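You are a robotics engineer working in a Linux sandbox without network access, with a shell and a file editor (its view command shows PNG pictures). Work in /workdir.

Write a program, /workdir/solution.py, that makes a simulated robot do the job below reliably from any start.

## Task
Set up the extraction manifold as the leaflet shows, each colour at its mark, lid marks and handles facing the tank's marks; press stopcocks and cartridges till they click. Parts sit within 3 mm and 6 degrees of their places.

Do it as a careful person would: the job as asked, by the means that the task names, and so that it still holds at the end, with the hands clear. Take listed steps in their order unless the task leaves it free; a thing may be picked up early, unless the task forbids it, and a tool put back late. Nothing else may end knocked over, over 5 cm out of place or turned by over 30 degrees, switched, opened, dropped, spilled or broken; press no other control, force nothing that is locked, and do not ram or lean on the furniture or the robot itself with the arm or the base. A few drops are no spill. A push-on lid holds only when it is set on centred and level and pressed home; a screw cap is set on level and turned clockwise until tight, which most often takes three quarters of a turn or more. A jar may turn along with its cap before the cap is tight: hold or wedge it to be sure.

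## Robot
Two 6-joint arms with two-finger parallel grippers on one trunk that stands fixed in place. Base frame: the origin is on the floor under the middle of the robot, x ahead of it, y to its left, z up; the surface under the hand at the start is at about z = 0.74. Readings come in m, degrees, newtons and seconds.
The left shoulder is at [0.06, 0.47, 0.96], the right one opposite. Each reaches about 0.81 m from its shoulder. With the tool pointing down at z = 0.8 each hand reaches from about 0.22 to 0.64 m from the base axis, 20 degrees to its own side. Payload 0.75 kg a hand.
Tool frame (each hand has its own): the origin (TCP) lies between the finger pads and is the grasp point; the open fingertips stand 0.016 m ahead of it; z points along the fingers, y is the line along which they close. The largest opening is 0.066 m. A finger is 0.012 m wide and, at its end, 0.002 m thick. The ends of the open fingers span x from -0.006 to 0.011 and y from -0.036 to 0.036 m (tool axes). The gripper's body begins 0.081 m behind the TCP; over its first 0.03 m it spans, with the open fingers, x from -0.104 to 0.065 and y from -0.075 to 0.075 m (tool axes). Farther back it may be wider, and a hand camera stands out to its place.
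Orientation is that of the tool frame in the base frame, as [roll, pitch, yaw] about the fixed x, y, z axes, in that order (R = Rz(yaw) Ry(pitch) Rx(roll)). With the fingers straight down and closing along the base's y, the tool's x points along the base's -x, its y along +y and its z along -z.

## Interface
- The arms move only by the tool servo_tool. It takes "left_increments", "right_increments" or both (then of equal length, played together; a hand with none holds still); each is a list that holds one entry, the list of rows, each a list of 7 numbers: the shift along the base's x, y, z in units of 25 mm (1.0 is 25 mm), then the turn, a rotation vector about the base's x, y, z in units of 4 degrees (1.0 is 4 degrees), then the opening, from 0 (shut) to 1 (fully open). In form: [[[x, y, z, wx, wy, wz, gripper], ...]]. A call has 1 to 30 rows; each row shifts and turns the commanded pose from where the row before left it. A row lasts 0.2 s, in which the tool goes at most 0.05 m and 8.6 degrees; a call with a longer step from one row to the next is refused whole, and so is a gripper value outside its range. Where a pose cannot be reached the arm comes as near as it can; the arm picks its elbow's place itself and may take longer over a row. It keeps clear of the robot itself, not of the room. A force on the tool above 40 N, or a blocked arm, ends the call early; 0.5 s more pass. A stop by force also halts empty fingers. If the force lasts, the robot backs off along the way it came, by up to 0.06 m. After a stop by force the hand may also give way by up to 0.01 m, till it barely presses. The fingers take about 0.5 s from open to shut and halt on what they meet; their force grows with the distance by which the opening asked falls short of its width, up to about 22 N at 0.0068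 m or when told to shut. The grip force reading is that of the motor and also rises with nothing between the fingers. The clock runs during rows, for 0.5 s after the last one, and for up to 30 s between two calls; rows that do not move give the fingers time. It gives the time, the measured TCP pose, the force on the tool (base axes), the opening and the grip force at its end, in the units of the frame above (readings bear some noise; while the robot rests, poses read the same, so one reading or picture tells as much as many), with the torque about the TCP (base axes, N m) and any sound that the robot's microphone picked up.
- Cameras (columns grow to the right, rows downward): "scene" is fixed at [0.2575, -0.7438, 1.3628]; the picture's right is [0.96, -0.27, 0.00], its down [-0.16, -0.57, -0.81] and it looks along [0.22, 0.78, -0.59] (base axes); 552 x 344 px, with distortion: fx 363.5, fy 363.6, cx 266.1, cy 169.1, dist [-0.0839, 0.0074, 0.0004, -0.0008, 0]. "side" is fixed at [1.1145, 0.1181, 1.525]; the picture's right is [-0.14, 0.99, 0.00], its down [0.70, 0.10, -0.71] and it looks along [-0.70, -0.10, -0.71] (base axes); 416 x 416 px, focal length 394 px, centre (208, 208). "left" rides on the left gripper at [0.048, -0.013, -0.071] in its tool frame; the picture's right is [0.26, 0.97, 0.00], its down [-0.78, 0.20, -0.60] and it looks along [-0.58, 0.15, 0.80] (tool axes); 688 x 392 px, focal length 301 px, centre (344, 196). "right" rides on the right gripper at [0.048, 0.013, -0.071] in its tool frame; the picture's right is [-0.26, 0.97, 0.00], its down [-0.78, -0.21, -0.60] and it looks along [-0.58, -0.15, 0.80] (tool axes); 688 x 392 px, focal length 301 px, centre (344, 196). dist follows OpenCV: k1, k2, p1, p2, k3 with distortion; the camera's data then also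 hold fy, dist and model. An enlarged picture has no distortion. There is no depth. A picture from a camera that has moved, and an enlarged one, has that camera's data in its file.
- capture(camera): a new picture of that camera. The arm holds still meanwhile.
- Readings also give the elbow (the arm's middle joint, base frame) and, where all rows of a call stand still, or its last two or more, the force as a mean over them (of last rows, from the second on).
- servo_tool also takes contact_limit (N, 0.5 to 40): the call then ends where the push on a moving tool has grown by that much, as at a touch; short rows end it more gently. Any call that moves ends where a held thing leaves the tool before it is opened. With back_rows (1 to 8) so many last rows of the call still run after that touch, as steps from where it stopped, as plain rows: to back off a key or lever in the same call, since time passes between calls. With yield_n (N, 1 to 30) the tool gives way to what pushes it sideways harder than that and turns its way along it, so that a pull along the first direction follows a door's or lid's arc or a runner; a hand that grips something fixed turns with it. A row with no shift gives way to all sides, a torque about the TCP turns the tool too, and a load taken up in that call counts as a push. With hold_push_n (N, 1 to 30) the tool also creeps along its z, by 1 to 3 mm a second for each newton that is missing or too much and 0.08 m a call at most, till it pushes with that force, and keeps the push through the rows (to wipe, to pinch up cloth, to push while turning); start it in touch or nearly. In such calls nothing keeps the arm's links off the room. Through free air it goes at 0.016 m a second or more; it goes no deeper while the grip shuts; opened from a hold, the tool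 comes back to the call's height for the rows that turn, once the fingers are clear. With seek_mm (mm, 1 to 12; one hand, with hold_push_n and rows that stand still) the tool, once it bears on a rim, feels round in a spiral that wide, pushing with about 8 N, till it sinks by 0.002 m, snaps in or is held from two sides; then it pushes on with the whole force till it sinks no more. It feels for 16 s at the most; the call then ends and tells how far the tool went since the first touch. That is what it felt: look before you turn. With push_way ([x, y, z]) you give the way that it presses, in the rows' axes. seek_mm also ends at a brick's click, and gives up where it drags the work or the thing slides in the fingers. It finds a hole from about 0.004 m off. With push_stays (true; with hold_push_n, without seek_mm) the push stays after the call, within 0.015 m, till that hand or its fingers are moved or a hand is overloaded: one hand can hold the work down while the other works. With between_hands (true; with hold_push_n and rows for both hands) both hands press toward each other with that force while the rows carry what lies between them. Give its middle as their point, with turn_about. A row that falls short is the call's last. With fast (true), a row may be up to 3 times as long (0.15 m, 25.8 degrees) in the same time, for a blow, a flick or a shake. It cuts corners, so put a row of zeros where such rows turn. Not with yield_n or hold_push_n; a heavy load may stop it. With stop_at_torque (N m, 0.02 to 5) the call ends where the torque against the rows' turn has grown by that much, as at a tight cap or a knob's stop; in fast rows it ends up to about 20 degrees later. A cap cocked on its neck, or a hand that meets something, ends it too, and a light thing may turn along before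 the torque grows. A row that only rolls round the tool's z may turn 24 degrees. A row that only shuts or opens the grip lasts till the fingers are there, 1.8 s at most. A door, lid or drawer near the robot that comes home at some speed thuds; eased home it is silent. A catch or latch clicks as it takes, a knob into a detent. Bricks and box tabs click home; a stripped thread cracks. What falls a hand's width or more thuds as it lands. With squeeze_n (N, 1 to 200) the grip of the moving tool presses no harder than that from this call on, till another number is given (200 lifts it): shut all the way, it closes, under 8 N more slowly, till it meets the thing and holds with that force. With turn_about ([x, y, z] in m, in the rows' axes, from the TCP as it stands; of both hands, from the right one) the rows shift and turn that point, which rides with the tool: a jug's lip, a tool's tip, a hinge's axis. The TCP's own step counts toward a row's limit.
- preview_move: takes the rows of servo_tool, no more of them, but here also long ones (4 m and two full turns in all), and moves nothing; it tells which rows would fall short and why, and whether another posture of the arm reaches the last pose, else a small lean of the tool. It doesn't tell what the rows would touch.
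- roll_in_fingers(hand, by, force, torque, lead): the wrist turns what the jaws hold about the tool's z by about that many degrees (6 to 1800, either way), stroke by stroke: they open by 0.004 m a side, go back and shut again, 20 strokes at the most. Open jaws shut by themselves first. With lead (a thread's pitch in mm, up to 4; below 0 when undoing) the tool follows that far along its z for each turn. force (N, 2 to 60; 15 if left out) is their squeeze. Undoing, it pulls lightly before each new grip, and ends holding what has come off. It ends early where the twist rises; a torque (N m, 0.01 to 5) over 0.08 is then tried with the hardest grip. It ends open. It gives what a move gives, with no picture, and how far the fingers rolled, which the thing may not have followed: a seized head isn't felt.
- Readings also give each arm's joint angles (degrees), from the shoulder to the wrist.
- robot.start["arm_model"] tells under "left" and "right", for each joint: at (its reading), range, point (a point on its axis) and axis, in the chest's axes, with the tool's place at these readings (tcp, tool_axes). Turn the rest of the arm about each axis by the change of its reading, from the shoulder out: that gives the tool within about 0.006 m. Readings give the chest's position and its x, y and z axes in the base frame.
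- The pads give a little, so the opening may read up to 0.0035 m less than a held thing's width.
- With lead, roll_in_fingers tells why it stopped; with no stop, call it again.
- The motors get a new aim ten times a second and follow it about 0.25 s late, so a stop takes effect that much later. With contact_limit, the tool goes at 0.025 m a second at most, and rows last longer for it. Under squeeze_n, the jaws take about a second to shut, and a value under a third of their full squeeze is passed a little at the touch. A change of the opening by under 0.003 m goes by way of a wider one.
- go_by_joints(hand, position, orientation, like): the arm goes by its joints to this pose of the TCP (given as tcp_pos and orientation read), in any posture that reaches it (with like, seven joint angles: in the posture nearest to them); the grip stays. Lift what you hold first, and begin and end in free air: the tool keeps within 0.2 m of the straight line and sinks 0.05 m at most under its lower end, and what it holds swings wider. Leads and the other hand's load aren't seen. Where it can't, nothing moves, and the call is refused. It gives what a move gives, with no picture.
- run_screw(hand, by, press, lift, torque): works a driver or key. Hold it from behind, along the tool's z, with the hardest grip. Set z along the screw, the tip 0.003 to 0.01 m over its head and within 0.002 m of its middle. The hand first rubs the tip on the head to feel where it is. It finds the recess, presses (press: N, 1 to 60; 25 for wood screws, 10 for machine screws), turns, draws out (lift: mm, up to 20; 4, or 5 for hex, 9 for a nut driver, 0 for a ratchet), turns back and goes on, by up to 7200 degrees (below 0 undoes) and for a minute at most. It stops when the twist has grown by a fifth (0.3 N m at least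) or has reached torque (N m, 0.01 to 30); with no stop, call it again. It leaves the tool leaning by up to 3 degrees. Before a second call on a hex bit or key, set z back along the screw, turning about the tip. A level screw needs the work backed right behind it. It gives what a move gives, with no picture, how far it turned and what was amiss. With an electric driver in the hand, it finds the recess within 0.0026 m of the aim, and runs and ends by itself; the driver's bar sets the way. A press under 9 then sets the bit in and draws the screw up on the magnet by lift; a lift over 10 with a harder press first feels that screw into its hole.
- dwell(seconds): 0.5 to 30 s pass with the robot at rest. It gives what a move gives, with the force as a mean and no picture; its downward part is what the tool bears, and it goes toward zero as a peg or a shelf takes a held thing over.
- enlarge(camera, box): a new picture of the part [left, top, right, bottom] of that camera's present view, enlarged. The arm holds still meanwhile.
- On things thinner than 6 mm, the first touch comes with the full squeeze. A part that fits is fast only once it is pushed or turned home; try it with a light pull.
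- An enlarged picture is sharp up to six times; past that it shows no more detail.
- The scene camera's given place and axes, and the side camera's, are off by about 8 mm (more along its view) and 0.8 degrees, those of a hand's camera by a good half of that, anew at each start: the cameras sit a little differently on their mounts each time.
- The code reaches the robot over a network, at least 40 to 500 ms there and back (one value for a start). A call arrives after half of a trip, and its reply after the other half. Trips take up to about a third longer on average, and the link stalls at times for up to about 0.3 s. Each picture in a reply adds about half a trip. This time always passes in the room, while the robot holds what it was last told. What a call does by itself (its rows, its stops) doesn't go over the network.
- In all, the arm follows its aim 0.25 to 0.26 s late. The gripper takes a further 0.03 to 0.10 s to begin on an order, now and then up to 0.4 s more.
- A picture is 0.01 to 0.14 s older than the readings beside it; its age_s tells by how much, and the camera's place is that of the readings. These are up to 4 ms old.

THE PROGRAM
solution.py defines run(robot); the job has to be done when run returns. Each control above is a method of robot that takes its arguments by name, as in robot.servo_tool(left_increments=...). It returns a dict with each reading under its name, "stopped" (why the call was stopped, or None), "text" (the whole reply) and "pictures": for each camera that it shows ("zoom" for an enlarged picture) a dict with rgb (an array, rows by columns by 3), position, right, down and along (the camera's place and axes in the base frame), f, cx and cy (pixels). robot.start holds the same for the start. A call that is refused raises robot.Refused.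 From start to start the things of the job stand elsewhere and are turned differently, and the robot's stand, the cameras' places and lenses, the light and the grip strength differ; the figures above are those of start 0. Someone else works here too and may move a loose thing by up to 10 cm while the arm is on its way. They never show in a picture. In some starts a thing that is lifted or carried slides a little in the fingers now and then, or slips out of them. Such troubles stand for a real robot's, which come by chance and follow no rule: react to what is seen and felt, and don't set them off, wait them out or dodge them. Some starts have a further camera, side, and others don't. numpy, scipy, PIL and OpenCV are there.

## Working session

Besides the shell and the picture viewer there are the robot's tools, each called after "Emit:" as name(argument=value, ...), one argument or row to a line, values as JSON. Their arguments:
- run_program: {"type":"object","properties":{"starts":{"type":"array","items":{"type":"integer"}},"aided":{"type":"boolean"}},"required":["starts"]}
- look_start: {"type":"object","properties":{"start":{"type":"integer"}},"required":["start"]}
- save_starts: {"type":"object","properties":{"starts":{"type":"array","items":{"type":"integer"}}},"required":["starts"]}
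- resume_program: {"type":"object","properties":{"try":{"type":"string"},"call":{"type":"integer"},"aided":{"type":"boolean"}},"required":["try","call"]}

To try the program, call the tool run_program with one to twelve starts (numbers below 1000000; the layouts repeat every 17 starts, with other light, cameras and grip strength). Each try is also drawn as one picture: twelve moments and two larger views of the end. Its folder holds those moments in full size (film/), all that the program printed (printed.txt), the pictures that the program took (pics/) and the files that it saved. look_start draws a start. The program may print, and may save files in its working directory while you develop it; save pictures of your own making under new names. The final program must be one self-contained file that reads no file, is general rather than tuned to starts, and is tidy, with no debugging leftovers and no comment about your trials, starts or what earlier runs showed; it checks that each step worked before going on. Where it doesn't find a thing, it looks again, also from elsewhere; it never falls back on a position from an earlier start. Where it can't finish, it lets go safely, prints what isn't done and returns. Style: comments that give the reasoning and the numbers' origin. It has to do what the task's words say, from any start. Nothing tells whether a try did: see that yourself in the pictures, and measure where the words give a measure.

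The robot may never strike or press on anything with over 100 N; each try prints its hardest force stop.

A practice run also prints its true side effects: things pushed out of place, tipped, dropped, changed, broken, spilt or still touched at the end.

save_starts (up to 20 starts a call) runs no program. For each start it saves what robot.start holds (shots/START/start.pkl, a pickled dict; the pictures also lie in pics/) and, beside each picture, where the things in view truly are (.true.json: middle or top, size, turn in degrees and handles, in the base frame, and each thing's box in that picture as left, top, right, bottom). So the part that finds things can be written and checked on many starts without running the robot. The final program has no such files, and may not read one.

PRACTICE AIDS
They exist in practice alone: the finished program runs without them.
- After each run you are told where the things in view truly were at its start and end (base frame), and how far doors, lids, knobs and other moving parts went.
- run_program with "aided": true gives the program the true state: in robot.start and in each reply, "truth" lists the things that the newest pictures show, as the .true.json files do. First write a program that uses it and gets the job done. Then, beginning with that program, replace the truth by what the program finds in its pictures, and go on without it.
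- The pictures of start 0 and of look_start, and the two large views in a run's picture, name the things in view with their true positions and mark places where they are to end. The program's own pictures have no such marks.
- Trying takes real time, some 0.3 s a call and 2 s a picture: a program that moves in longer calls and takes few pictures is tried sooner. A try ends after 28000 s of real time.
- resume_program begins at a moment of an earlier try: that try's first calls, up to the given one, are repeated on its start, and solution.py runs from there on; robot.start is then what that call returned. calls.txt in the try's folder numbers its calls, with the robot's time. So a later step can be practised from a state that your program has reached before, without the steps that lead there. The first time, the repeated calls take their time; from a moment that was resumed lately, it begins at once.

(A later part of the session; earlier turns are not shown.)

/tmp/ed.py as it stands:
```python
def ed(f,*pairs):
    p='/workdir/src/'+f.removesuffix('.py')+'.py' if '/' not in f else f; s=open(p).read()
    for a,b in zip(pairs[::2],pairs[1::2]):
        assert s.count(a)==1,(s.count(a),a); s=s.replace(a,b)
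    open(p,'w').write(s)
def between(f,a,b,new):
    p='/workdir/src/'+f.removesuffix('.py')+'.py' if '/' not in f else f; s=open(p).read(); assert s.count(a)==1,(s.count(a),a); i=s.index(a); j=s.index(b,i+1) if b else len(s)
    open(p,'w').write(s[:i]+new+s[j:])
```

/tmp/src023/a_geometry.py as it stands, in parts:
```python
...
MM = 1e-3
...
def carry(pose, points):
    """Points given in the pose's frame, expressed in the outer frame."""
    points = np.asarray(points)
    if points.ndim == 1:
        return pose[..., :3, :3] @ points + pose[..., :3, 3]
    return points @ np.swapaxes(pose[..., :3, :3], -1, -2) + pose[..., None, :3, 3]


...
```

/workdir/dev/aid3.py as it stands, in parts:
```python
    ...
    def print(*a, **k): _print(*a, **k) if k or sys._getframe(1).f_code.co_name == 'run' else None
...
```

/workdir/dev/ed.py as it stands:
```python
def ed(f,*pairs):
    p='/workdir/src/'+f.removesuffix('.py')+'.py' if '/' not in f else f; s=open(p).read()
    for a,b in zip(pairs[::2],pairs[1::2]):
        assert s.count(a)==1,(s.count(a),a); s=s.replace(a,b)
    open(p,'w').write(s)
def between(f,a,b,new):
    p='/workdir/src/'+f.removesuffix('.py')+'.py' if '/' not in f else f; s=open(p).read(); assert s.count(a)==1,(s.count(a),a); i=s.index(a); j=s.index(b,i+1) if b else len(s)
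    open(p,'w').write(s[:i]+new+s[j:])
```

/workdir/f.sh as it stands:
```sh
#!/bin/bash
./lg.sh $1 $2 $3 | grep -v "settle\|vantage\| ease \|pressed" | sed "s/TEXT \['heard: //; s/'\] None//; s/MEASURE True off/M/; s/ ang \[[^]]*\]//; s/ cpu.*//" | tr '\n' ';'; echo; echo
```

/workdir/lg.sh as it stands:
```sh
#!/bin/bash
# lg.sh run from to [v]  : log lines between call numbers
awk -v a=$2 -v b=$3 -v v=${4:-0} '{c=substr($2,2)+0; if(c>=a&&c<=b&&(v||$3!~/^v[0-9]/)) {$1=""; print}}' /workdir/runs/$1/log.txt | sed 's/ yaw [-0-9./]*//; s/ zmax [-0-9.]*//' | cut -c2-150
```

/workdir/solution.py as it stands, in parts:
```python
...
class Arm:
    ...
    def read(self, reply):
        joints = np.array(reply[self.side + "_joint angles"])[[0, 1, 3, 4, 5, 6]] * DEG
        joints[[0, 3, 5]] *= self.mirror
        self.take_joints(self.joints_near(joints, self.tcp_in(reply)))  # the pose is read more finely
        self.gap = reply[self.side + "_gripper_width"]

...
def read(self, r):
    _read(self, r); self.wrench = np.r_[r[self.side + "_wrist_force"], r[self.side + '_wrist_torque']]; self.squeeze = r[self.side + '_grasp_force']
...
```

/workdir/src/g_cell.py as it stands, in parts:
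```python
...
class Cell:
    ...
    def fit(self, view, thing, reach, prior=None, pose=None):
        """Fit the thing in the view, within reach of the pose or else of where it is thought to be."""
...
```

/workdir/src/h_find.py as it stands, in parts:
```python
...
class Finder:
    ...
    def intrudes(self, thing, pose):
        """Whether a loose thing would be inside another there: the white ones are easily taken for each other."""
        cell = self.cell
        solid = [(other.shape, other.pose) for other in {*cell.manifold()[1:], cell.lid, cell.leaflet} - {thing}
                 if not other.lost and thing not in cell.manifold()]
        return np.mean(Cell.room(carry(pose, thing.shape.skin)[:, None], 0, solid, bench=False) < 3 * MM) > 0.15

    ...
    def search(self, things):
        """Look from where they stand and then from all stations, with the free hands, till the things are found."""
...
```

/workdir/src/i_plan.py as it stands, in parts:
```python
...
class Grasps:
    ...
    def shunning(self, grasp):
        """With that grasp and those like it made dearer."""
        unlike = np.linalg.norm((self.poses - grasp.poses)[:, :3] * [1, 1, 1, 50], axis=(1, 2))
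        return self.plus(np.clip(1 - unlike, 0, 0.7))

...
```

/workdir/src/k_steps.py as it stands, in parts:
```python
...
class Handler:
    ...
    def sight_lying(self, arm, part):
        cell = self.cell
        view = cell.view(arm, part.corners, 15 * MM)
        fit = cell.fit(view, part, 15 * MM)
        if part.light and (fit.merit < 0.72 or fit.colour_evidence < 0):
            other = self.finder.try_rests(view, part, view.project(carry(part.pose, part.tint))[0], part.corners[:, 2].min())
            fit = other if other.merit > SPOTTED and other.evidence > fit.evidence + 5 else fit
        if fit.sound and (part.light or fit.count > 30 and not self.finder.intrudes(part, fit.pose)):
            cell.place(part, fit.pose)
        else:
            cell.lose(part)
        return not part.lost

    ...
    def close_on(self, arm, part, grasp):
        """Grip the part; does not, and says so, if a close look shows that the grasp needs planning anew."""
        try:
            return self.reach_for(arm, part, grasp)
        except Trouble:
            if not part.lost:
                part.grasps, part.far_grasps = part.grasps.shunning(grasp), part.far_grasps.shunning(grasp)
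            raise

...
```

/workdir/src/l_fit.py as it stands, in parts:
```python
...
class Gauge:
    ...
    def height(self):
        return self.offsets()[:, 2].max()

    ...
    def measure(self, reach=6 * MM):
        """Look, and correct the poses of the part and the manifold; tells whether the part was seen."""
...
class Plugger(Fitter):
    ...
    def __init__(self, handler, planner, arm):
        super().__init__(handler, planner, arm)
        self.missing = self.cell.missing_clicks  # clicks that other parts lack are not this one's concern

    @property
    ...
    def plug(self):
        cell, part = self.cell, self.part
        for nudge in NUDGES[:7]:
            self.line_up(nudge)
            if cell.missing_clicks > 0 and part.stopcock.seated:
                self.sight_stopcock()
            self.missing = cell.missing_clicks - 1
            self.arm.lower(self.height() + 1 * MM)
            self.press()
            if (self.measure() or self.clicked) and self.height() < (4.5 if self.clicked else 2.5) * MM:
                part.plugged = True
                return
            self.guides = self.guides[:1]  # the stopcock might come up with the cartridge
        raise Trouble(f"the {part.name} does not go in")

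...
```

```bash
cd /workdir/dev; cat > e_.py <<'EOF'
from ed import *
ed('l_fit','''        self.missing = self.cell.missing_clicks  # clicks that other parts lack are not this one's concern
''','''        # Its own click makes that count -1. Clicks that other parts lack are not its concern.
        self.missing = max(self.cell.missing_clicks, -1)
''','''            self.missing = cell.missing_clicks - 1
''','''            self.arm.clicks += min(cell.missing_clicks, 0)
            self.missing = cell.missing_clicks - 1
''','''            if (self.measure() or self.clicked) and self.height() < (4.5 if self.clicked else 2.5) * MM:
''','''            # When all has clicked it is let go at once, as a pop during a look would go unheard.
            sure = cell.missing_clicks < 0 and self.height() < 3 * MM
            if sure or (self.measure() or self.clicked) and self.height() < (4.5 if self.clicked else 2.5) * MM:
''')
ed('k_steps','''        if fit.sound and (part.light or fit.count > 30 and not self.finder.intrudes(part, fit.pose)):
''','''        # Half hidden, a small part shows few good edges; that they lie where expected makes up for it.
        stayed = part.light and fit.merit > 0.35 and np.linalg.norm(carry(fit.pose, part.shape.middle) - part.middle) < 4 * MM
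        if stayed or fit.sound and (part.light or fit.count > 30 and not self.finder.intrudes(part, fit.pose)):
''','''            if not part.lost:
                part.grasps, part.far_grasps = part.grasps.shunning(grasp), part.far_grasps.shunning(grasp)
''','''            part.grasps, part.far_grasps = part.grasps.shunning(grasp), part.far_grasps.shunning(grasp)
''')
EOF
python3 e_.py; cd ..; ./f.sh 026_start66 345 424 | cut -c1-1500; ./f.sh 026_start36 166 190 | cut -c1-900; grep -h "END" runs/02[56]_start*/log.txt | python3 -c "
import sys,re,numpy as np,collections
D=collections.defaultdict(list)
for l in sys.stdin:
    m=re.search(r'END (.*) truly \[(.*)\] tilt (\S+) yaw (\S+)',l)
    if m:
        v=np.array(m[2].split(),float)
        if np.abs(v).max()<30: D[m[1].split()[-1]].append([np.hypot(*v[:2]),abs(v[2]),float(m[3]),abs(float(m[4]))])
for k,v in D.items(): print(k,len(v),np.round(np.max(v,0),1),np.round(np.sort(np.array(v)[:,0])[-5:],1))"
```

```text
c345 M [-0.7 0.7 24.8] truly [-0.1 0.4 25.6] tilt 0;c354 LOSE tank measure;c354 TROUBLE the tank is not where it was;c355 grip left 66.0 66.0 [0.3 -0.2 0.1];c356 grip right 0.0 59.3 [-0.3 0.1 -0.4];c369 FOUND tank err [-3.1 4.5 1.5] tilt 0.1/0;c369 PLAN lid -0.3R(3,z27 l41);c374 M [-0.2 0.1 48.4] truly [0.9 -0.6 48.6] tilt 1;c379 M [0.1 0.5 25.7] truly [1.9 -0.5 25.6] tilt 0;c382 M [0.8 1.3 20.8] truly [1.9 -1.5 21.6] tilt 0;c387 M [0.5 1.2 20.4] truly [1.9 -0.5 20.6] tilt 1;c396 M [0.7 0.9 20.6] truly [1.9 -1.5 20.6] tilt 0;c399 M [0.5 0.2 25.7] truly [1.9 -1.5 25.6] tilt 0;c407 M [0.2 1.1 14.2] truly [0.9 -0.6 14.6] tilt 3;c413 M [0.2 1.4 13.2] truly [0.9 -0.6 13.6] tilt 4;c419 M [-0.8 -1.4 15.4] truly [-0.1 0.4 15.6] tilt 0;c419 ENTERED 22.0 off [-0.8 -1.4 15.4];c421 grip right 66.0 66.0 [0.4 0.5 0.4];c424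 M [0.3 0. 0.3] truly [0.9 -0.6 0.5] tilt 0;c424 RESULT lid True truly [0.9 -0.6 0.5] tilt 0;

c166 M [0.3 0.3 0.4] truly [-1.1 -0.3 0. ] tilt 0;c166 RESULT red tube True truly [-1.1 -0.3 0. ] tilt 0;c166 INSTALL yellow tube;c166 PLAN yellow tube 1.6L(-0,z72 l37);c177 grip left 0.0 15.1 [0.1 0.1 -0. ];c179 PLAN yellow tube 0.6L(-0,z71 l35);c185 M [2.3 4.3 115.8] truly [-2.2 2.5 116. ] tilt 0;

rack 20 [  3.1   0.4   0.  180. ] [2.7 2.9 2.9 3.  3.1]
lid 20 [3.  0.5 0.  1. ] [1.9 2.  2.4 2.6 3. ]
tube 80 [  2.2   0.    0.  178. ] [1.7 1.8 1.8 2.  2.2]
stopcock 80 [1.3 1.6 0.  3. ] [1.  1.1 1.1 1.2 1.3]
cartridge 78 [  1.6   0.3   2.  178. ] [1.3 1.3 1.3 1.4 1.6]
```

```bash
cd /workdir; for k in rack lid; do grep -h "END $k" runs/02[2-6]_start*/log.txt | sed -E 's/.*truly \[([^ ]+) +([^ ]+) +([^ ]+) *\].*/(\1,\2)/' | tr '\n' ' '; echo; done; ./f.sh 026_start36 190 215 | cut -c1-900;  ./f.sh 026_start66 301 345 | cut -c1-900
```

```text
(1.8,1.4) (4.8,-0.5) (0.5,-2.3) (0.7,1.8) (1.8,0.) (2.8,0.5) (-0.2,0.2) (1.9,-0.8) (-0.6,-1.) (-0.6,0.8) (-1.1,1.5) (1.6,-0.5) (0.8,-0.9) (-0.2,1.4) (1.6,0.1) (-1.1,-0.8) (-1.2,-0.1) (1.1,1.5) (-1.2,-1.4) (-0.4,-2.5) (2.1,-1.6) (1.4,0.8) (0.8,-0.2) (-0.1,-1.9) (-1.3,-2.1) (0.9,-2.2) (1.5,-2.4) (2.7,-1.9) (0.2,1.3) (1.8,0.5) (1.5,-1.9) (0.4,-0.3) (-0.,1.8) (0.7,0.2) (2.9,1.) (2.9,0.2) (2.8,-1.) (0.9,-0.6) (-0.2,-1.3) (-0.2,-0.1) (2.1,-1.6) (-0.3,-1.2) (-1.,1.9) (2.6,-0.2) (1.9,0.8) (-0.2,-0.2) (2.6,1.2) (2.3,0.7) (-1.2,2.4) (0.8,1.4) 
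(2.3,-0.7) (-234.6,205.1) (-0.3,-1.2) (-0.6,1.1) (-474.9,-50.8) (-277.,277.9) (1.1,-0.4) (0.8,1.2) (0.6,-0.2) (-0.2,-0.1) (0.8,0.2) (11.6,-145.9) (0.8,0.1) (-0.2,1.4) (1.6,0.1) (0.3,0.9) (0.8,-0.3) (0.4,0.3) (0.8,-0.4) (0.8,0.4) (2.6,-0.3) (1.8,-1.2) (-0.4,0.6) (1.8,-1.4) (0.8,-0.2) (0.7,0.1) (-0.2,-0.2) (0.4,0.9) (0.4,0.3) (292.4,45.6) (1.7,0.1) (1.6,0.5) (1.9,0.6) (0.1,-1.1) (-0.1,1.2) (1.1,1.) (2.8,-1.) (0.8,0.4) (-0.4,-0.3) (0.6,1.) (2.1,-1.6) (0.4,0.) (1.7,-0.4) (2.3,0.7) (0.8,-0.2) (0.6,-1.3) (0.4,0.9) (1.1,1.5) (0.8,1.4) (-0.2,1.4) 
c191 M [0.2 -2.5 50.1] truly [3. -0.2 50. ] tilt 1;c195 TROUBLE the left hand is blocked;c196 grip right 65.9 65.9 [0. 0.3 -0.3];c197 grip left 0.0 14.8 [-0.4 0.2 0.2];c199 PLAN yellow tube 0.7L(0,z71 l34);c205 M [-1.1 1.5 116.8] truly [1. -1.3 116. ] tilt 1;c208 M [-1.3 -1.2 50.8] truly [2. -1.3 50. ] tilt 0;c210 ENTERED 46.0 off [1. 0.9 37.4];c212 grip left 22.8 22.7 [0. -0.9 -0. ];c215 M [0.3 1.8 0. ] truly [-1.1 0.5 0. ] tilt 0;c215 RESULT yellow tube True truly [-1.1 0.5 0. ] tilt 0;c215 INSTALL green tube;c215 PLAN green tube 1.5R(1,z72 l45);

c301 M [0.4 -0.2 0.8] truly [1.1 -0.9 0. ] tilt 0;c301 RESULT blue tube True truly [1.1 -0.9 0. ] tilt 0;c301 INSTALL lid;c301 PLAN lid 3.6L(-1,z26 l10) [336.4 -45. 741.5];c310 grip left 0.0 59.3 [0.4 -0.1 -0. ];c312 PLAN lid 4.0L(-1,z27 l10) [380.9 -7.6 741.5];c314 TEXT [] stopped in row 21 (left hand): the held thing left the tool; the commanded pose is now the measured one;c314 TROUBLE the left arm was stopped: stopped in row 21 (left hand): the held thing left the tool; the commanded pose is now the measured one;c315 grip right 66.0 66.0 [0.1 0.6 0.6];c316 grip left 0.0 0.0 [0.5 0.4 0.5];c316 LOSE lid get_clear;c317 grip left 10.0 10.0 [0.6 0.3 0.2];c325 FOUND lid err [-1.9 9.9 6.6] tilt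 0.9/0;c325 PLAN lid 0.9R(3,z27 l40);c328 PLAN lid 0.9R(3,z27 l40);c334 grip right 0.0 59.3 [0.6 -0.1 -0. ];c336 PLAN lid -0.3R(3,z27 l40);c341 M [2.6 1.4 45.7] truly [1. -2.6 46.6] tilt 0;c345 M [-0.
```

```bash
cd /workdir; cat src/a_geometry.py src/b_shapes.py src/e_kinematics.py; ./mk.sh; python3 - <<'EOF'
import ast,re,collections
s=open('/workdir/solution.py').read(); t=ast.parse(s)
words=collections.Counter(re.findall(r'[A-Za-z_]\w*',s)); names=set()
for n in ast.walk(t):
    if isinstance(n,(ast.FunctionDef,ast.ClassDef)): names.add(n.name)
    if isinstance(n,ast.Name) and isinstance(n.ctx,ast.Store): names.add(n.id)
    if isinstance(n,ast.Attribute) and isinstance(n.ctx,ast.Store): names.add(n.attr)
    if isinstance(n,ast.alias): names.add(n.asname or n.name)
loads={n.id for n in ast.walk(t) if isinstance(n,ast.Name) and isinstance(n.ctx,ast.Load)}|{n.attr for n in ast.walk(t) if isinstance(n,ast.Attribute) and isinstance(n.ctx,ast.Load)}
print('unused',sorted(names-loads))
for f in ast.walk(t):
    if isinstance(f,ast.FunctionDef):
        st={n.id for n in ast.walk(f) if isinstance(n,ast.Name) and isinstance(n.ctx,ast.Store)}|{a.arg for a in f.args.args}
        ld={n.id for n in ast.walk(f) if isinstance(n,ast.Name) and isinstance(n.ctx,ast.Load)}
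        if st-ld-{'_','self'}: print(f.name,st-ld-{'_','self'})
print([(i+1,len(l)) for i,l in enumerate(s.split('\n')) if len(l)>122])
EOF
```

```text
import collections
import contextlib
import functools
import itertools

import cv2
import numpy as np
from scipy.linalg import block_diag
from scipy.spatial.transform import Rotation

DEG = np.pi / 180
MM = 1e-3
UP = np.array([0.0, 0.0, 1.0])


# ------------------------------------------------------------------------------------------
# Rigid poses: 4 x 4 matrices in metres. Most helpers also take stacks of them.
# ------------------------------------------------------------------------------------------

def unit(v):
    v = np.asarray(v, float)
    return v / (np.linalg.norm(v, axis=-1, keepdims=True) + 1e-12)


def turn(axis, angle):
    """Pose that turns by angle about the x (0), y (1) or z (2) axis."""
    angle = np.asarray(angle, float)
    pose = np.tile(np.eye(4), angle.shape + (1, 1))
    i, j = (axis + 1) % 3, (axis + 2) % 3
    pose[..., i, i] = pose[..., j, j] = np.cos(angle)
    pose[..., j, i] = np.sin(angle)
    pose[..., i, j] = -np.sin(angle)
    return pose


def shift(x=0.0, y=0.0, z=0.0):
    place = np.stack(np.broadcast_arrays(x, y, z), -1).astype(float)
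    pose = np.tile(np.eye(4), place.shape[:-1] + (1, 1))
    pose[..., :3, 3] = place
    return pose


def inverse(pose):
    out = np.array(pose, float)
    out[..., :3, :3] = np.swapaxes(pose[..., :3, :3], -1, -2)
    out[..., :3, 3] = -(out[..., :3, :3] @ pose[..., :3, 3:])[..., 0]
    return out


def carry(pose, points):
    """Points given in the pose's frame, expressed in the outer frame."""
    points = np.asarray(points)
    if points.ndim == 1:
        return pose[..., :3, :3] @ points + pose[..., :3, 3]
    return points @ np.swapaxes(pose[..., :3, :3], -1, -2) + pose[..., None, :3, 3]


def nudged(pose, step):
    """The pose shifted by step[:3] and turned about its own origin by step[3:] (outer axes)."""
    out = pose.copy()
    out[:3, :3] = cv2.Rodrigues(np.array(step[3:], float))[0] @ pose[:3, :3]
    out[:3, 3] += step[:3]
    return out


def step_between(start, end):
    """The step with which nudged() takes start to end."""
    return np.r_[end[:3, 3] - start[:3, 3],
                 Rotation.from_matrix(end[:3, :3] @ start[:3, :3].T).as_rotvec()]


def apart(a, b):
    """Distance and angle between two poses."""
    step = step_between(a, b)
    return np.linalg.norm(step[:3]), np.linalg.norm(step[3:])


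def angle_between(a, b):
    return np.arccos(np.clip(np.sum(unit(a) * unit(b), -1), -1, 1))


def heading(v):
    return np.arctan2(v[..., 1], v[..., 0])


def wrapped(angle):
    return (angle + np.pi) % (2 * np.pi) - np.pi


def twists(axes, points, origin):
    """How a pose at the origin steps (rows) for a turn about each axis (columns)."""
    return np.c_[cross(axes, origin - points), axes].T


def step_rates(pivot, origin):
    """Turns the step of a pose at the pivot into that of one at the origin that goes along with it."""
    return np.c_[np.eye(6, 3), twists(np.eye(3), pivot, origin)]


def cross(a, b):
    """np.cross for rows of three, without its overhead."""
    return np.stack([a[..., 1] * b[..., 2] - a[..., 2] * b[..., 1],
                     a[..., 2] * b[..., 0] - a[..., 0] * b[..., 2],
                     a[..., 0] * b[..., 1] - a[..., 1] * b[..., 0]], -1)


# ------------------------------------------------------------------------------------------
# Shapes: every thing is a few convex solids, which serve both for seeing and for keeping clear.
# ------------------------------------------------------------------------------------------

# Paints, by rank: where two meet in a picture, the edge is sought by the one named first.
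RED, YELLOW, GREEN, BLUE, DARK, CHARCOAL, SLATE, WHITE, GREY, GLASS, PLAIN = range(11)
COLOURS = {RED: "red", YELLOW: "yellow", GREEN: "green", BLUE: "blue"}


class Block:
    """A convex solid with eight corners (mm), numbered like a cube's: 4 x + 2 y + z."""
    FACES = ((0, 1, 3, 2), (4, 6, 7, 5), (0, 4, 5, 1), (2, 3, 7, 6), (0, 2, 6, 4), (1, 5, 7, 3))
    sunk = 0

    def __init__(self, paint, corners):
        self.paint = paint
        self.corners = corners = np.asarray(corners, float) * MM
        planes = []
        for a, b, c, d in self.FACES:
            normal = unit(cross(corners[c] - corners[a], corners[d] - corners[b]) / MM ** 2)
            normal *= np.sign(normal @ (corners[a] - corners.mean(0)))
            planes.append(np.r_[normal, (corners @ normal).max()])
        self.planes = np.array(planes)
        points, ways = [], []
        for a, bit in itertools.product(range(8), (1, 2, 4)):
            along = corners[a | bit] - corners[a]
            length = np.linalg.norm(along)
            under_print = not a & 1 and np.linalg.norm(corners[a | 1] - corners[a]) < 0.5 * MM
            if length > 2 * MM and not under_print:
                count = int(np.sqrt(length / MM) * 1.2)
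                points += [corners[a] + along * (k + 0.7) / (count + 0.4) for k in range(count)]
                ways += [along / length] * count
        self.edges = np.array(points), np.array(ways)

    def skin(self, spacing):
        """Points all over the surface, at most spacing apart."""
        c = self.corners.reshape(2, 2, 2, 3)
        lengths = [np.linalg.norm(np.diff(c, axis=k), axis=-1).max() for k in range(3)]
        grid = np.stack(np.meshgrid(*[np.linspace(0, 1, int(n / spacing) + 2) for n in lengths]), -1)
        grid = grid.reshape(-1, 3)
        grid = grid[((grid == 0) | (grid == 1)).any(1)]
        share = np.stack([1 - grid, grid], -1)
        return np.einsum("ni,nj,nk,ijkd->nd", share[:, 0], share[:, 1], share[:, 2], c)


def box(paint, xs, ys, zs):
    return Block(paint, list(itertools.product(xs, ys, zs)))


def span(size, middle=0.0):
    return middle - size / 2, middle + size / 2


class Round:
    """A cylinder or cut cone (mm) along the z of its frame; rims tells which rims show an edge.
    A sunk one lies in a hollow, and shows through that much of the solids round it."""

    def __init__(self, paint, zs, radius, top_radius=None, at=(0, 0), frame=np.eye(4), rims=(0, 1), sunk=0):
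        self.paint, self.sunk = paint, sunk * MM
        self.frame = frame @ shift(at[0] * MM, at[1] * MM)
        self.zs = np.array(zs, float) * MM
        self.radii = np.array([radius, radius if top_radius is None else top_radius], float) * MM
        self.slope = np.diff(self.radii)[0] / np.diff(self.zs)[0]
        around = turn(2, np.arange(16) * np.pi / 8)
        outward, tangent = around[:, :3, 0], around[:, :3, 1]
        sides = np.c_[outward - self.slope * UP, np.full(16, self.radii[0] - self.slope * self.zs[0])]
        planes = np.r_[sides / np.hypot(1, self.slope), [[0, 0, -1, -self.zs[0]], [0, 0, 1, self.zs[1]]]]
        normals = planes[:, :3] @ self.frame[:3, :3].T
        self.planes = np.c_[normals, planes[:, 3] + normals @ self.frame[:3, 3]]
        rings = [carry(self.frame, outward * r + UP * z) for r, z in zip(self.radii, self.zs)]
        self.corners = np.concatenate(rings)
        self.edges = (np.array([rings[k] for k in rims]).reshape(-1, 3),
                      np.tile(tangent @ self.frame[:3, :3].T, (len(rims), 1)))
        count = int(np.sqrt(np.diff(self.zs)[0] / MM) * 1.8) if np.diff(self.zs)[0] > 2 * MM else 0
        self.shares = (np.arange(count) + 0.7) / (count + 0.4)

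    def flanks(self, eye):
        """Points and directions along the two lines at which the eye's rays graze the side."""
        local = (eye - self.frame[:3, 3]) @ self.frame[:3, :3]
        grazing = (self.radii[0] + self.slope * (local[2] - self.zs[0])) / (np.hypot(*local[:2]) + 1e-9)
        if abs(grazing) > 0.95 or not len(self.shares):
            return np.zeros((0, 3)), np.zeros((0, 3))
        angles = np.arctan2(local[1], local[0]) + np.arccos(grazing) * np.array([-1, 1])
        outward = np.cos(angles)[:, None] * self.frame[:3, 0] + np.sin(angles)[:, None] * self.frame[:3, 1]
        low, high = [self.frame[:3, 3] + outward * r + self.frame[:3, 2] * z
                     for r, z in zip(self.radii, self.zs)]
        points = low[:, None] + (high - low)[:, None] * self.shares[:, None]
        return points.reshape(-1, 3), np.repeat(unit(high - low), len(self.shares), 0)

    def skin(self, spacing):
        low, high = self.corners.reshape(2, 16, 3)[:, ::1 if self.radii.max() > 1.3 * spacing else 2]
        shares = np.linspace(0, 1, int(np.diff(self.zs)[0] / spacing) + 2)
        return (low + (high - low) * shares[:, None, None]).reshape(-1, 3)


class Shape:
    """Several solids in one frame. Unseen ones only count for keeping clear; glazed is a space behind glass."""

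    def __init__(self, solids, unseen=(), glazed=None):
        self.solids, self.glazed = list(solids), glazed and Shape([glazed])
        self.bodies = [s for s in self.solids + list(unseen) if np.ptp(s.corners, axis=0).min() > 0.5 * MM]
        self.planes = np.concatenate([s.planes for s in self.solids]).astype(np.float32)
        self.first_plane = np.cumsum([0] + [len(s.planes) for s in self.solids])
        self.paints = np.array([s.paint for s in self.solids])
        self.corners = np.concatenate([s.corners for s in self.solids + list(unseen)])
        self.middle = (self.corners.min(0) + self.corners.max(0)) / 2
        self.half = np.ptp(self.corners, axis=0) / 2
        self.radius = np.linalg.norm(self.corners - self.middle, axis=1).max()
        self.edges = [np.concatenate(part) for part in zip(*[s.edges for s in self.solids if not s.sunk])]

    def skin(self):
        return np.concatenate([body.skin(np.clip(self.radius / 10, 4 * MM, 12 * MM)) for body in self.bodies])

    def encloses(self, point):
        return self.glazed and (np.abs(point - self.glazed.middle) < self.glazed.half - [0, 0, 20 * MM]).all()

    def cast(self, eye, points, shrink=0.0):
        """Where the ray from the eye to each point first meets the shape (1: at the point), and the paint."""
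        normals = self.planes[:, :3]
        room = (self.planes[:, 3] - shrink - normals @ eye).astype(np.float32)[:, None]
        rate = normals @ (points - eye).astype(np.float32).T + np.float32(1e-12)
        reach = room / rate
        ins, outs = np.where(rate < 0, reach, np.float32(0)), np.where(rate > 0, reach, np.float32(1e9))
        hits = np.empty((len(self.solids), len(points)), np.float32)
        for k, (a, b) in enumerate(zip(self.first_plane, self.first_plane[1:])):
            enter = ins[a:b].max(0)
            hits[k] = np.where(enter < outs[a:b].min(0), enter, np.inf)
            if self.solids[k].sunk:
                hits[k] -= self.solids[k].sunk / np.linalg.norm(points - eye, axis=1)
        nearest = hits.min(0)
        return nearest, np.where(np.isfinite(nearest), self.paints[hits.argmin(0)], PLAIN)

    def lines(self, eye):
        """Points and directions on all lines that may show as an edge from the eye."""
        parts = [self.edges] + [s.flanks(eye) for s in self.solids if isinstance(s, Round)]
        parts += [(s.edges[0] + s.sunk * unit(eye - s.edges[0]), s.edges[1]) for s in self.solids if s.sunk]
        return [np.concatenate(part) for part in zip(*parts)]

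    def distances(self, points, far):
        """How far outside the shape each point lies (on the low side near corners), up to far."""
        out = np.full(len(points), far, np.float32)
        near = np.flatnonzero((np.abs(points - self.middle) < self.half + far).all(1))
        if len(near):
            close = points[near].T
            for body in self.bodies:
                out[near] = np.minimum(out[near], (body.planes[:, :3] @ close - body.planes[:, 3:]).max(0))
        return out


# ------------------------------------------------------------------------------------------
# An arm's geometry. The lengths and ranges are those of robot.start["arm_model"]; the joints
# are counted as on the right arm: waist, shoulder, elbow, forearm roll, wrist bend, wrist roll.
# ------------------------------------------------------------------------------------------

UPPER_ARM, FOREARM, WRIST_TO_TCP = 0.30594, 0.3, 0.19974
CRANK = np.arctan2(0.06, 0.3)  # the elbow stands 60 mm ahead of the upright upper arm
# The wrist is kept bent one way: servo_tool does not take it through the straight posture.
JOINT_RANGE = np.array([[-175, -104, 2, -178, 3, -178], [175, 70, 178, 178, 126, 178]]) * DEG
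# How far each joint (rows) gives under the weight that hangs out along the upper arm, the
# forearm, the tool's z and its x (columns) when that is level; fitted to readings at rest.
SAG = np.array([[0, 0, 0, 0], [1.09, .45, .21, -.08], [0, .57, -.04, -.08], [0, 0, .89, -.06],
                [0, 0, .16, .14], [0, 0, 0, .28]]) * DEG


def links(joints):
    """Poses, from the shoulder, of the waist, elbow, rolled forearm (at the wrist) and TCP."""
    q = np.moveaxis(joints, -1, 0)
    waist = turn(2, q[0])
    elbow = waist @ turn(1, q[1] + CRANK) @ shift(z=UPPER_ARM) @ turn(1, q[2] - CRANK)
    wrist = elbow @ shift(z=FOREARM) @ turn(2, q[3])
    return waist, elbow, wrist, wrist @ turn(1, q[4]) @ turn(2, q[5]) @ shift(z=WRIST_TO_TCP)


def joint_axes(joints):
    """Direction of each joint's axis and a point on it, from the shoulder."""
    waist, elbow, wrist, tool = [link[..., :3, :] for link in links(joints)]
    return (np.stack([waist[..., 2], waist[..., 1], waist[..., 1], wrist[..., 2], wrist[..., 1], tool[..., 2]], -2),
            np.stack([waist[..., 3]] * 2 + [elbow[..., 3]] + [wrist[..., 3]] * 3, -2))


def sag(joints):
    """How far beyond its aim each joint comes to rest under the arm's weight."""
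    _, elbow, _, tool = [link[..., :3, :] for link in links(joints)]
    levers = np.stack([unit(elbow[..., 3]), elbow[..., 2], tool[..., 2], tool[..., 0]], -2)
    return np.sum(joint_axes(joints)[0] * cross(SAG @ levers, -UP), -1)


def posture(tool):
    """Joint angles for TCP poses (from the shoulder); NaN out of reach."""
    wrist = tool[..., :3, 3] - WRIST_TO_TCP * tool[..., :3, 2]
    far = np.linalg.norm(wrist, axis=-1)
    with np.errstate(invalid="ignore"):
        slope = np.arccos(wrist[..., 2] / far)
        upper = slope - np.arccos((UPPER_ARM ** 2 + far ** 2 - FOREARM ** 2) / (2 * UPPER_ARM * far))
        fore = slope + np.arccos((FOREARM ** 2 + far ** 2 - UPPER_ARM ** 2) / (2 * FOREARM * far))
    rest = inverse(turn(2, heading(wrist)) @ turn(1, fore)) @ tool
    return np.stack([heading(wrist), upper - CRANK, fore - upper + CRANK, heading(rest[..., 2]),
                     np.arccos(np.clip(rest[..., 2, 2], -1, 1)), np.arctan2(rest[..., 2, 1], -rest[..., 2, 0])], -1)


class Linkage:
    """Where an arm's fingertips and camera truly are for given readings of its joints.

    errors holds the offsets of the six joints, the step of the shoulder's mounting and that of
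    the hand on the wrist. They are found at each start from pictures of the things on the bench.
    """
    # Their spread: readings are 2 to 6 degrees off in all, mostly in the wrist; a hand camera 0.5.
    SPREAD = np.r_[np.array([1, 0.6, 0.6, 2.5, 2, 2.5]) * DEG, np.repeat([2 * MM, 0.4 * DEG, 1.5 * MM, 0.5 * DEG], 3)]

    def __init__(self, shoulder, lens):
        self.shoulder = shoulder
        self.lens = lens  # the camera in the hand's frame
        self.set_errors(np.zeros(18))

    def set_errors(self, errors):
        self.errors = errors
        self.base = nudged(self.shoulder, errors[6:12])
        self.tips = nudged(FINGERTIPS, errors[12:])

    def hand(self, joints):
        return self.base @ links(joints + self.errors[:6])[3] @ self.tips

    def camera(self, joints):
        return self.hand(joints) @ self.lens

    def posture(self, hand):
        return posture(inverse(self.base) @ hand @ inverse(self.tips)) - self.errors[:6]

    def rates(self, joints, origin):
        """How a pose at the origin, which rides with the hand, steps with each of the errors."""
        axes, points = joint_axes(joints + self.errors[:6])
        columns = [twists(axes @ self.base[:3, :3].T, carry(self.base, points), origin)]
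        for frame in (self.base, self.hand(joints)):
            columns += [np.r_[frame[:3, :3], np.zeros((3, 3))], twists(frame[:3, :3].T, frame[:3, 3], origin)]
        return np.hstack(columns)


class Sighting:
    """A fit of a thing at rest, kept as its pose in the camera that saw it."""

    def __init__(self, linkage, joints, camera, thing, fit):
        self.linkage, self.joints, self.thing = linkage, joints, thing
        self.seen = inverse(camera) @ fit.pose
        self.information = fit.verdict(0.4 * MM)[1]  # the joints have that much play

    def pose(self):
        return self.linkage.camera(self.joints) @ self.seen


def calibrate(linkages, sightings):
    """Find the arms' errors and the things' poses with which all sightings agree best."""
    things = list(dict.fromkeys(s.thing for s in sightings))
    size = 18 * len(linkages) + 6 * len(things)
    own = {linkage: np.arange(18) + 18 * k for k, linkage in enumerate(linkages)}
    own.update({thing: np.arange(6) + size - 6 * (k + 1) for k, thing in enumerate(things)})
    for slack in (1e4, 1e3, 200, 50, 20, 12, 12, 12):  # wrong fits and moved things lose their say by degrees
        information, pull = np.zeros((size, size)), np.zeros(size)
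        for linkage in linkages:
            information[own[linkage], own[linkage]] += linkage.SPREAD ** -2
            pull[own[linkage]] -= linkage.errors / linkage.SPREAD ** 2
        for thing in things:
            expected, prior = thing.resting()
            information[np.ix_(own[thing], own[thing])] += prior
            pull[own[thing]] += prior @ step_between(thing.pose, expected)
        for s in sightings:
            pose = s.pose()
            miss = step_between(pose, s.thing.pose)
            rates = np.c_[s.linkage.rates(s.joints, pose[:3, 3]), -np.eye(6)]
            weighted = rates.T @ s.information / (1 + miss @ s.information @ miss / slack)
            both = np.r_[own[s.linkage], own[s.thing]]
            information[np.ix_(both, both)] += weighted @ rates
            pull[both] += weighted @ miss
        step = np.linalg.solve(information, pull)
        for linkage in linkages:
            linkage.set_errors(linkage.errors + step[own[linkage]])
        for thing in things:
            thing.pose = nudged(thing.pose, step[own[thing]])


unused ['_', '__lt__', 'run', 'wrapped']
[(299, 126), (310, 125), (934, 124), (1423, 123), (1741, 123), (1861, 123), (1876, 127), (1885, 125), (1896, 125), (1960, 126), (2119, 125), (2122, 126), (2410, 123)]
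```

```bash
cd /workdir; grep -nE '^.{121,}$' src/*.py | cut -c5-
```

```text
c_models.py:43:    return Shape([Round(GLASS, (0, 60), 8, rims=(0,)), Round(colour, (60, 76), 8.1), bore], [Round(PLAIN, (76, TUBE_TOP), 8)])
c_models.py:54:    return Shape(tip_solids() + [Round(WHITE, (TIP, 20.5), 6.5), Round(WHITE, (20.5, STOPCOCK_TOP), 6), socket, hub, handle])
f_arm.py:17:    """How far each joint comes to rest short of its aim: half the lost motion on reversing, which grows with the load."""
f_arm.py:147:        """Joint angles that take the load toward the goal on a straight line, bowed up by rise; a heavy one stays level."""
g_cell.py:236:            take_best([part.pose @ turn(2, spin * DEG) for spin in part.doubtful_spins], lambda fit: fit.colour_evidence)
h_find.py:49:            rise = cv2.warpAffine(cv2.transform(slopes, frame[None, :2, k]), warp, (size, size), flags=cv2.INTER_NEAREST)
h_find.py:108:            fits.append(refine(view, fingers, refine(view, fingers, pose, prior, 2 * MM).pose, prior, 1 * MM, np.eye(4)))
h_find.py:159:                thing.lost = not any(sighting.thing is thing for sighting in sightings) or self.intrudes(thing, thing.pose)
h_find.py:180:            found = plate_guesses(cell.screen(view, thing), thing.plate, ground) + mark_guesses(view, thing.shape, ground)
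i_plan.py:134:                    room[some] = np.minimum(room[some], Cell.room(points, hand.radii[::stride], obstacles, most=EASY_ROOM))
i_plan.py:254:                pose = shift(*part.pose[:2, 3] + cell.random.normal(0, 2 * MM * k, 2)) @ turn(2, heading(part.pose[:3, 0]))
i_plan.py:269:            plan = min(Plan(grasps.costs.min() + STOPOVER_COST, arm, grasps.cheapest(1), site=site) for arm, grasps in options)
i_plan.py:278:            hope = min(grasps.plus(self.picking(arm, part, grasps, plan.site)).costs.min() for arm, grasps in onward.items())
i_plan.py:289:        """The best plan to slide the tank away from a part that it hems in, by under 5 cm and 30 degrees from its origin."""
j_parts.py:34:            self.surroundings = base.plate.corners.clip(*(self.seat[:3, 3] + [[-1], [1]] * np.r_[shape.half[0] + 0.02, 1, 1]))
k_steps.py:31:            other = self.finder.try_rests(view, part, view.project(carry(part.pose, part.tint))[0], part.corners[:, 2].min())
k_steps.py:34:        stayed = part.light and fit.merit > 0.35 and np.linalg.norm(carry(fit.pose, part.shape.middle) - part.middle) < 4 * MM
l_fit.py:138:                room = cell.room(carry(hands, Hand.at(arm.gap).points), 7 * MM, cell.obstacles(cell.known(), self.watcher))
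```

```bash
cd /workdir; grep -H "PLAN slide\|SLID" runs/02[2-6]_start*/log.txt | sed 's/runs.//; s/.log.txt//' | cut -c1-150
```

```text
023_start13:566s c336 PLAN slide inf 
023_start13:569s c338 PLAN slide inf 
023_start13:572s c340 PLAN slide inf 
023_start13:574s c342 PLAN slide inf 
023_start2:1130s c646 PLAN slide 1.9R(-1,z99 l20) [-38. 0. 0. -0.1 0. -18. ] cpu 5
023_start2:1156s c657 PLAN slide 1.9R(-1,z99 l20) [-38. 0. 0. -0.1 0. -18. ] cpu 4
023_start2:1192s c676 SLID miss [7.2 -6.6 0.8 -0. 0. 0.2]
023_start2:1192s c676 PLAN slide 1.6R(-1,z99 l10) [-38. 0. 0. -0.1 0. -18. ] cpu 4
023_start2:1227s c695 SLID miss [6.2 -6.5 1. -0.1 0. -0.4]
023_start2:1227s c695 PLAN slide 1.6R(-1,z99 l10) [-38. 0. 0. -0.1 0. -18. ] cpu 3
023_start2:1265s c716 SLID miss [6. -6.8 0.9 -0.1 0.1 -0.5]
023_start9:580s c324 PLAN slide 1.4L(-44,z99 l20) [30. 0. 0. 0. 0. 0.] cpu 17
023_start9:644s c348 SLID miss [-3.7 -8.7 0.7 0.1 0.2 -1.6]
024_start19:837s c470 PLAN slide 3.5R(44,z99 l10) [-28.2 10.3 0. -0. 0. -22. ] cpu 8
024_start19:894s c495 SLID miss [1. -2.2 0.5 -0.2 -0. -0.6]
024_start20:1373s c712 PLAN slide 6.5R(88,z100 l30) [-28.2 10.3 0. -0.1 -0. -11. ] cpu 6
024_start20:1405s c726 PLAN slide 6.6R(89,z99 l20^) [-37.6 13.7 0. 0. 0. 0. ] cpu 6
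024_start20:1432s c737 PLAN slide 6.6R(42,z100 l40) [-28.2 10.3 0. -0.1 -0. -11. ] cpu 6
024_start20:1488s c761 SLID miss [2.7 -5.5 -0.1 0. 0. -1. ]
026_start36:1243s c545 PLAN slide 3.2R(-1,z99 l20) [-37.6 13.7 0. -0. 0. -22. ] cpu 5
026_start36:1307s c568 SLID miss [-0.7 -2.1 -0.1 -0. 0. 0.3]
026_start37:1391s c626 PLAN slide 5.7R(89,z99 l20) [-28.2 10.3 0. -0. 0. -11. ] cpu 6
026_start37:1460s c651 SLID miss [3.8 -6.9 0.6 -0.1 -0.1 -2.7]
```

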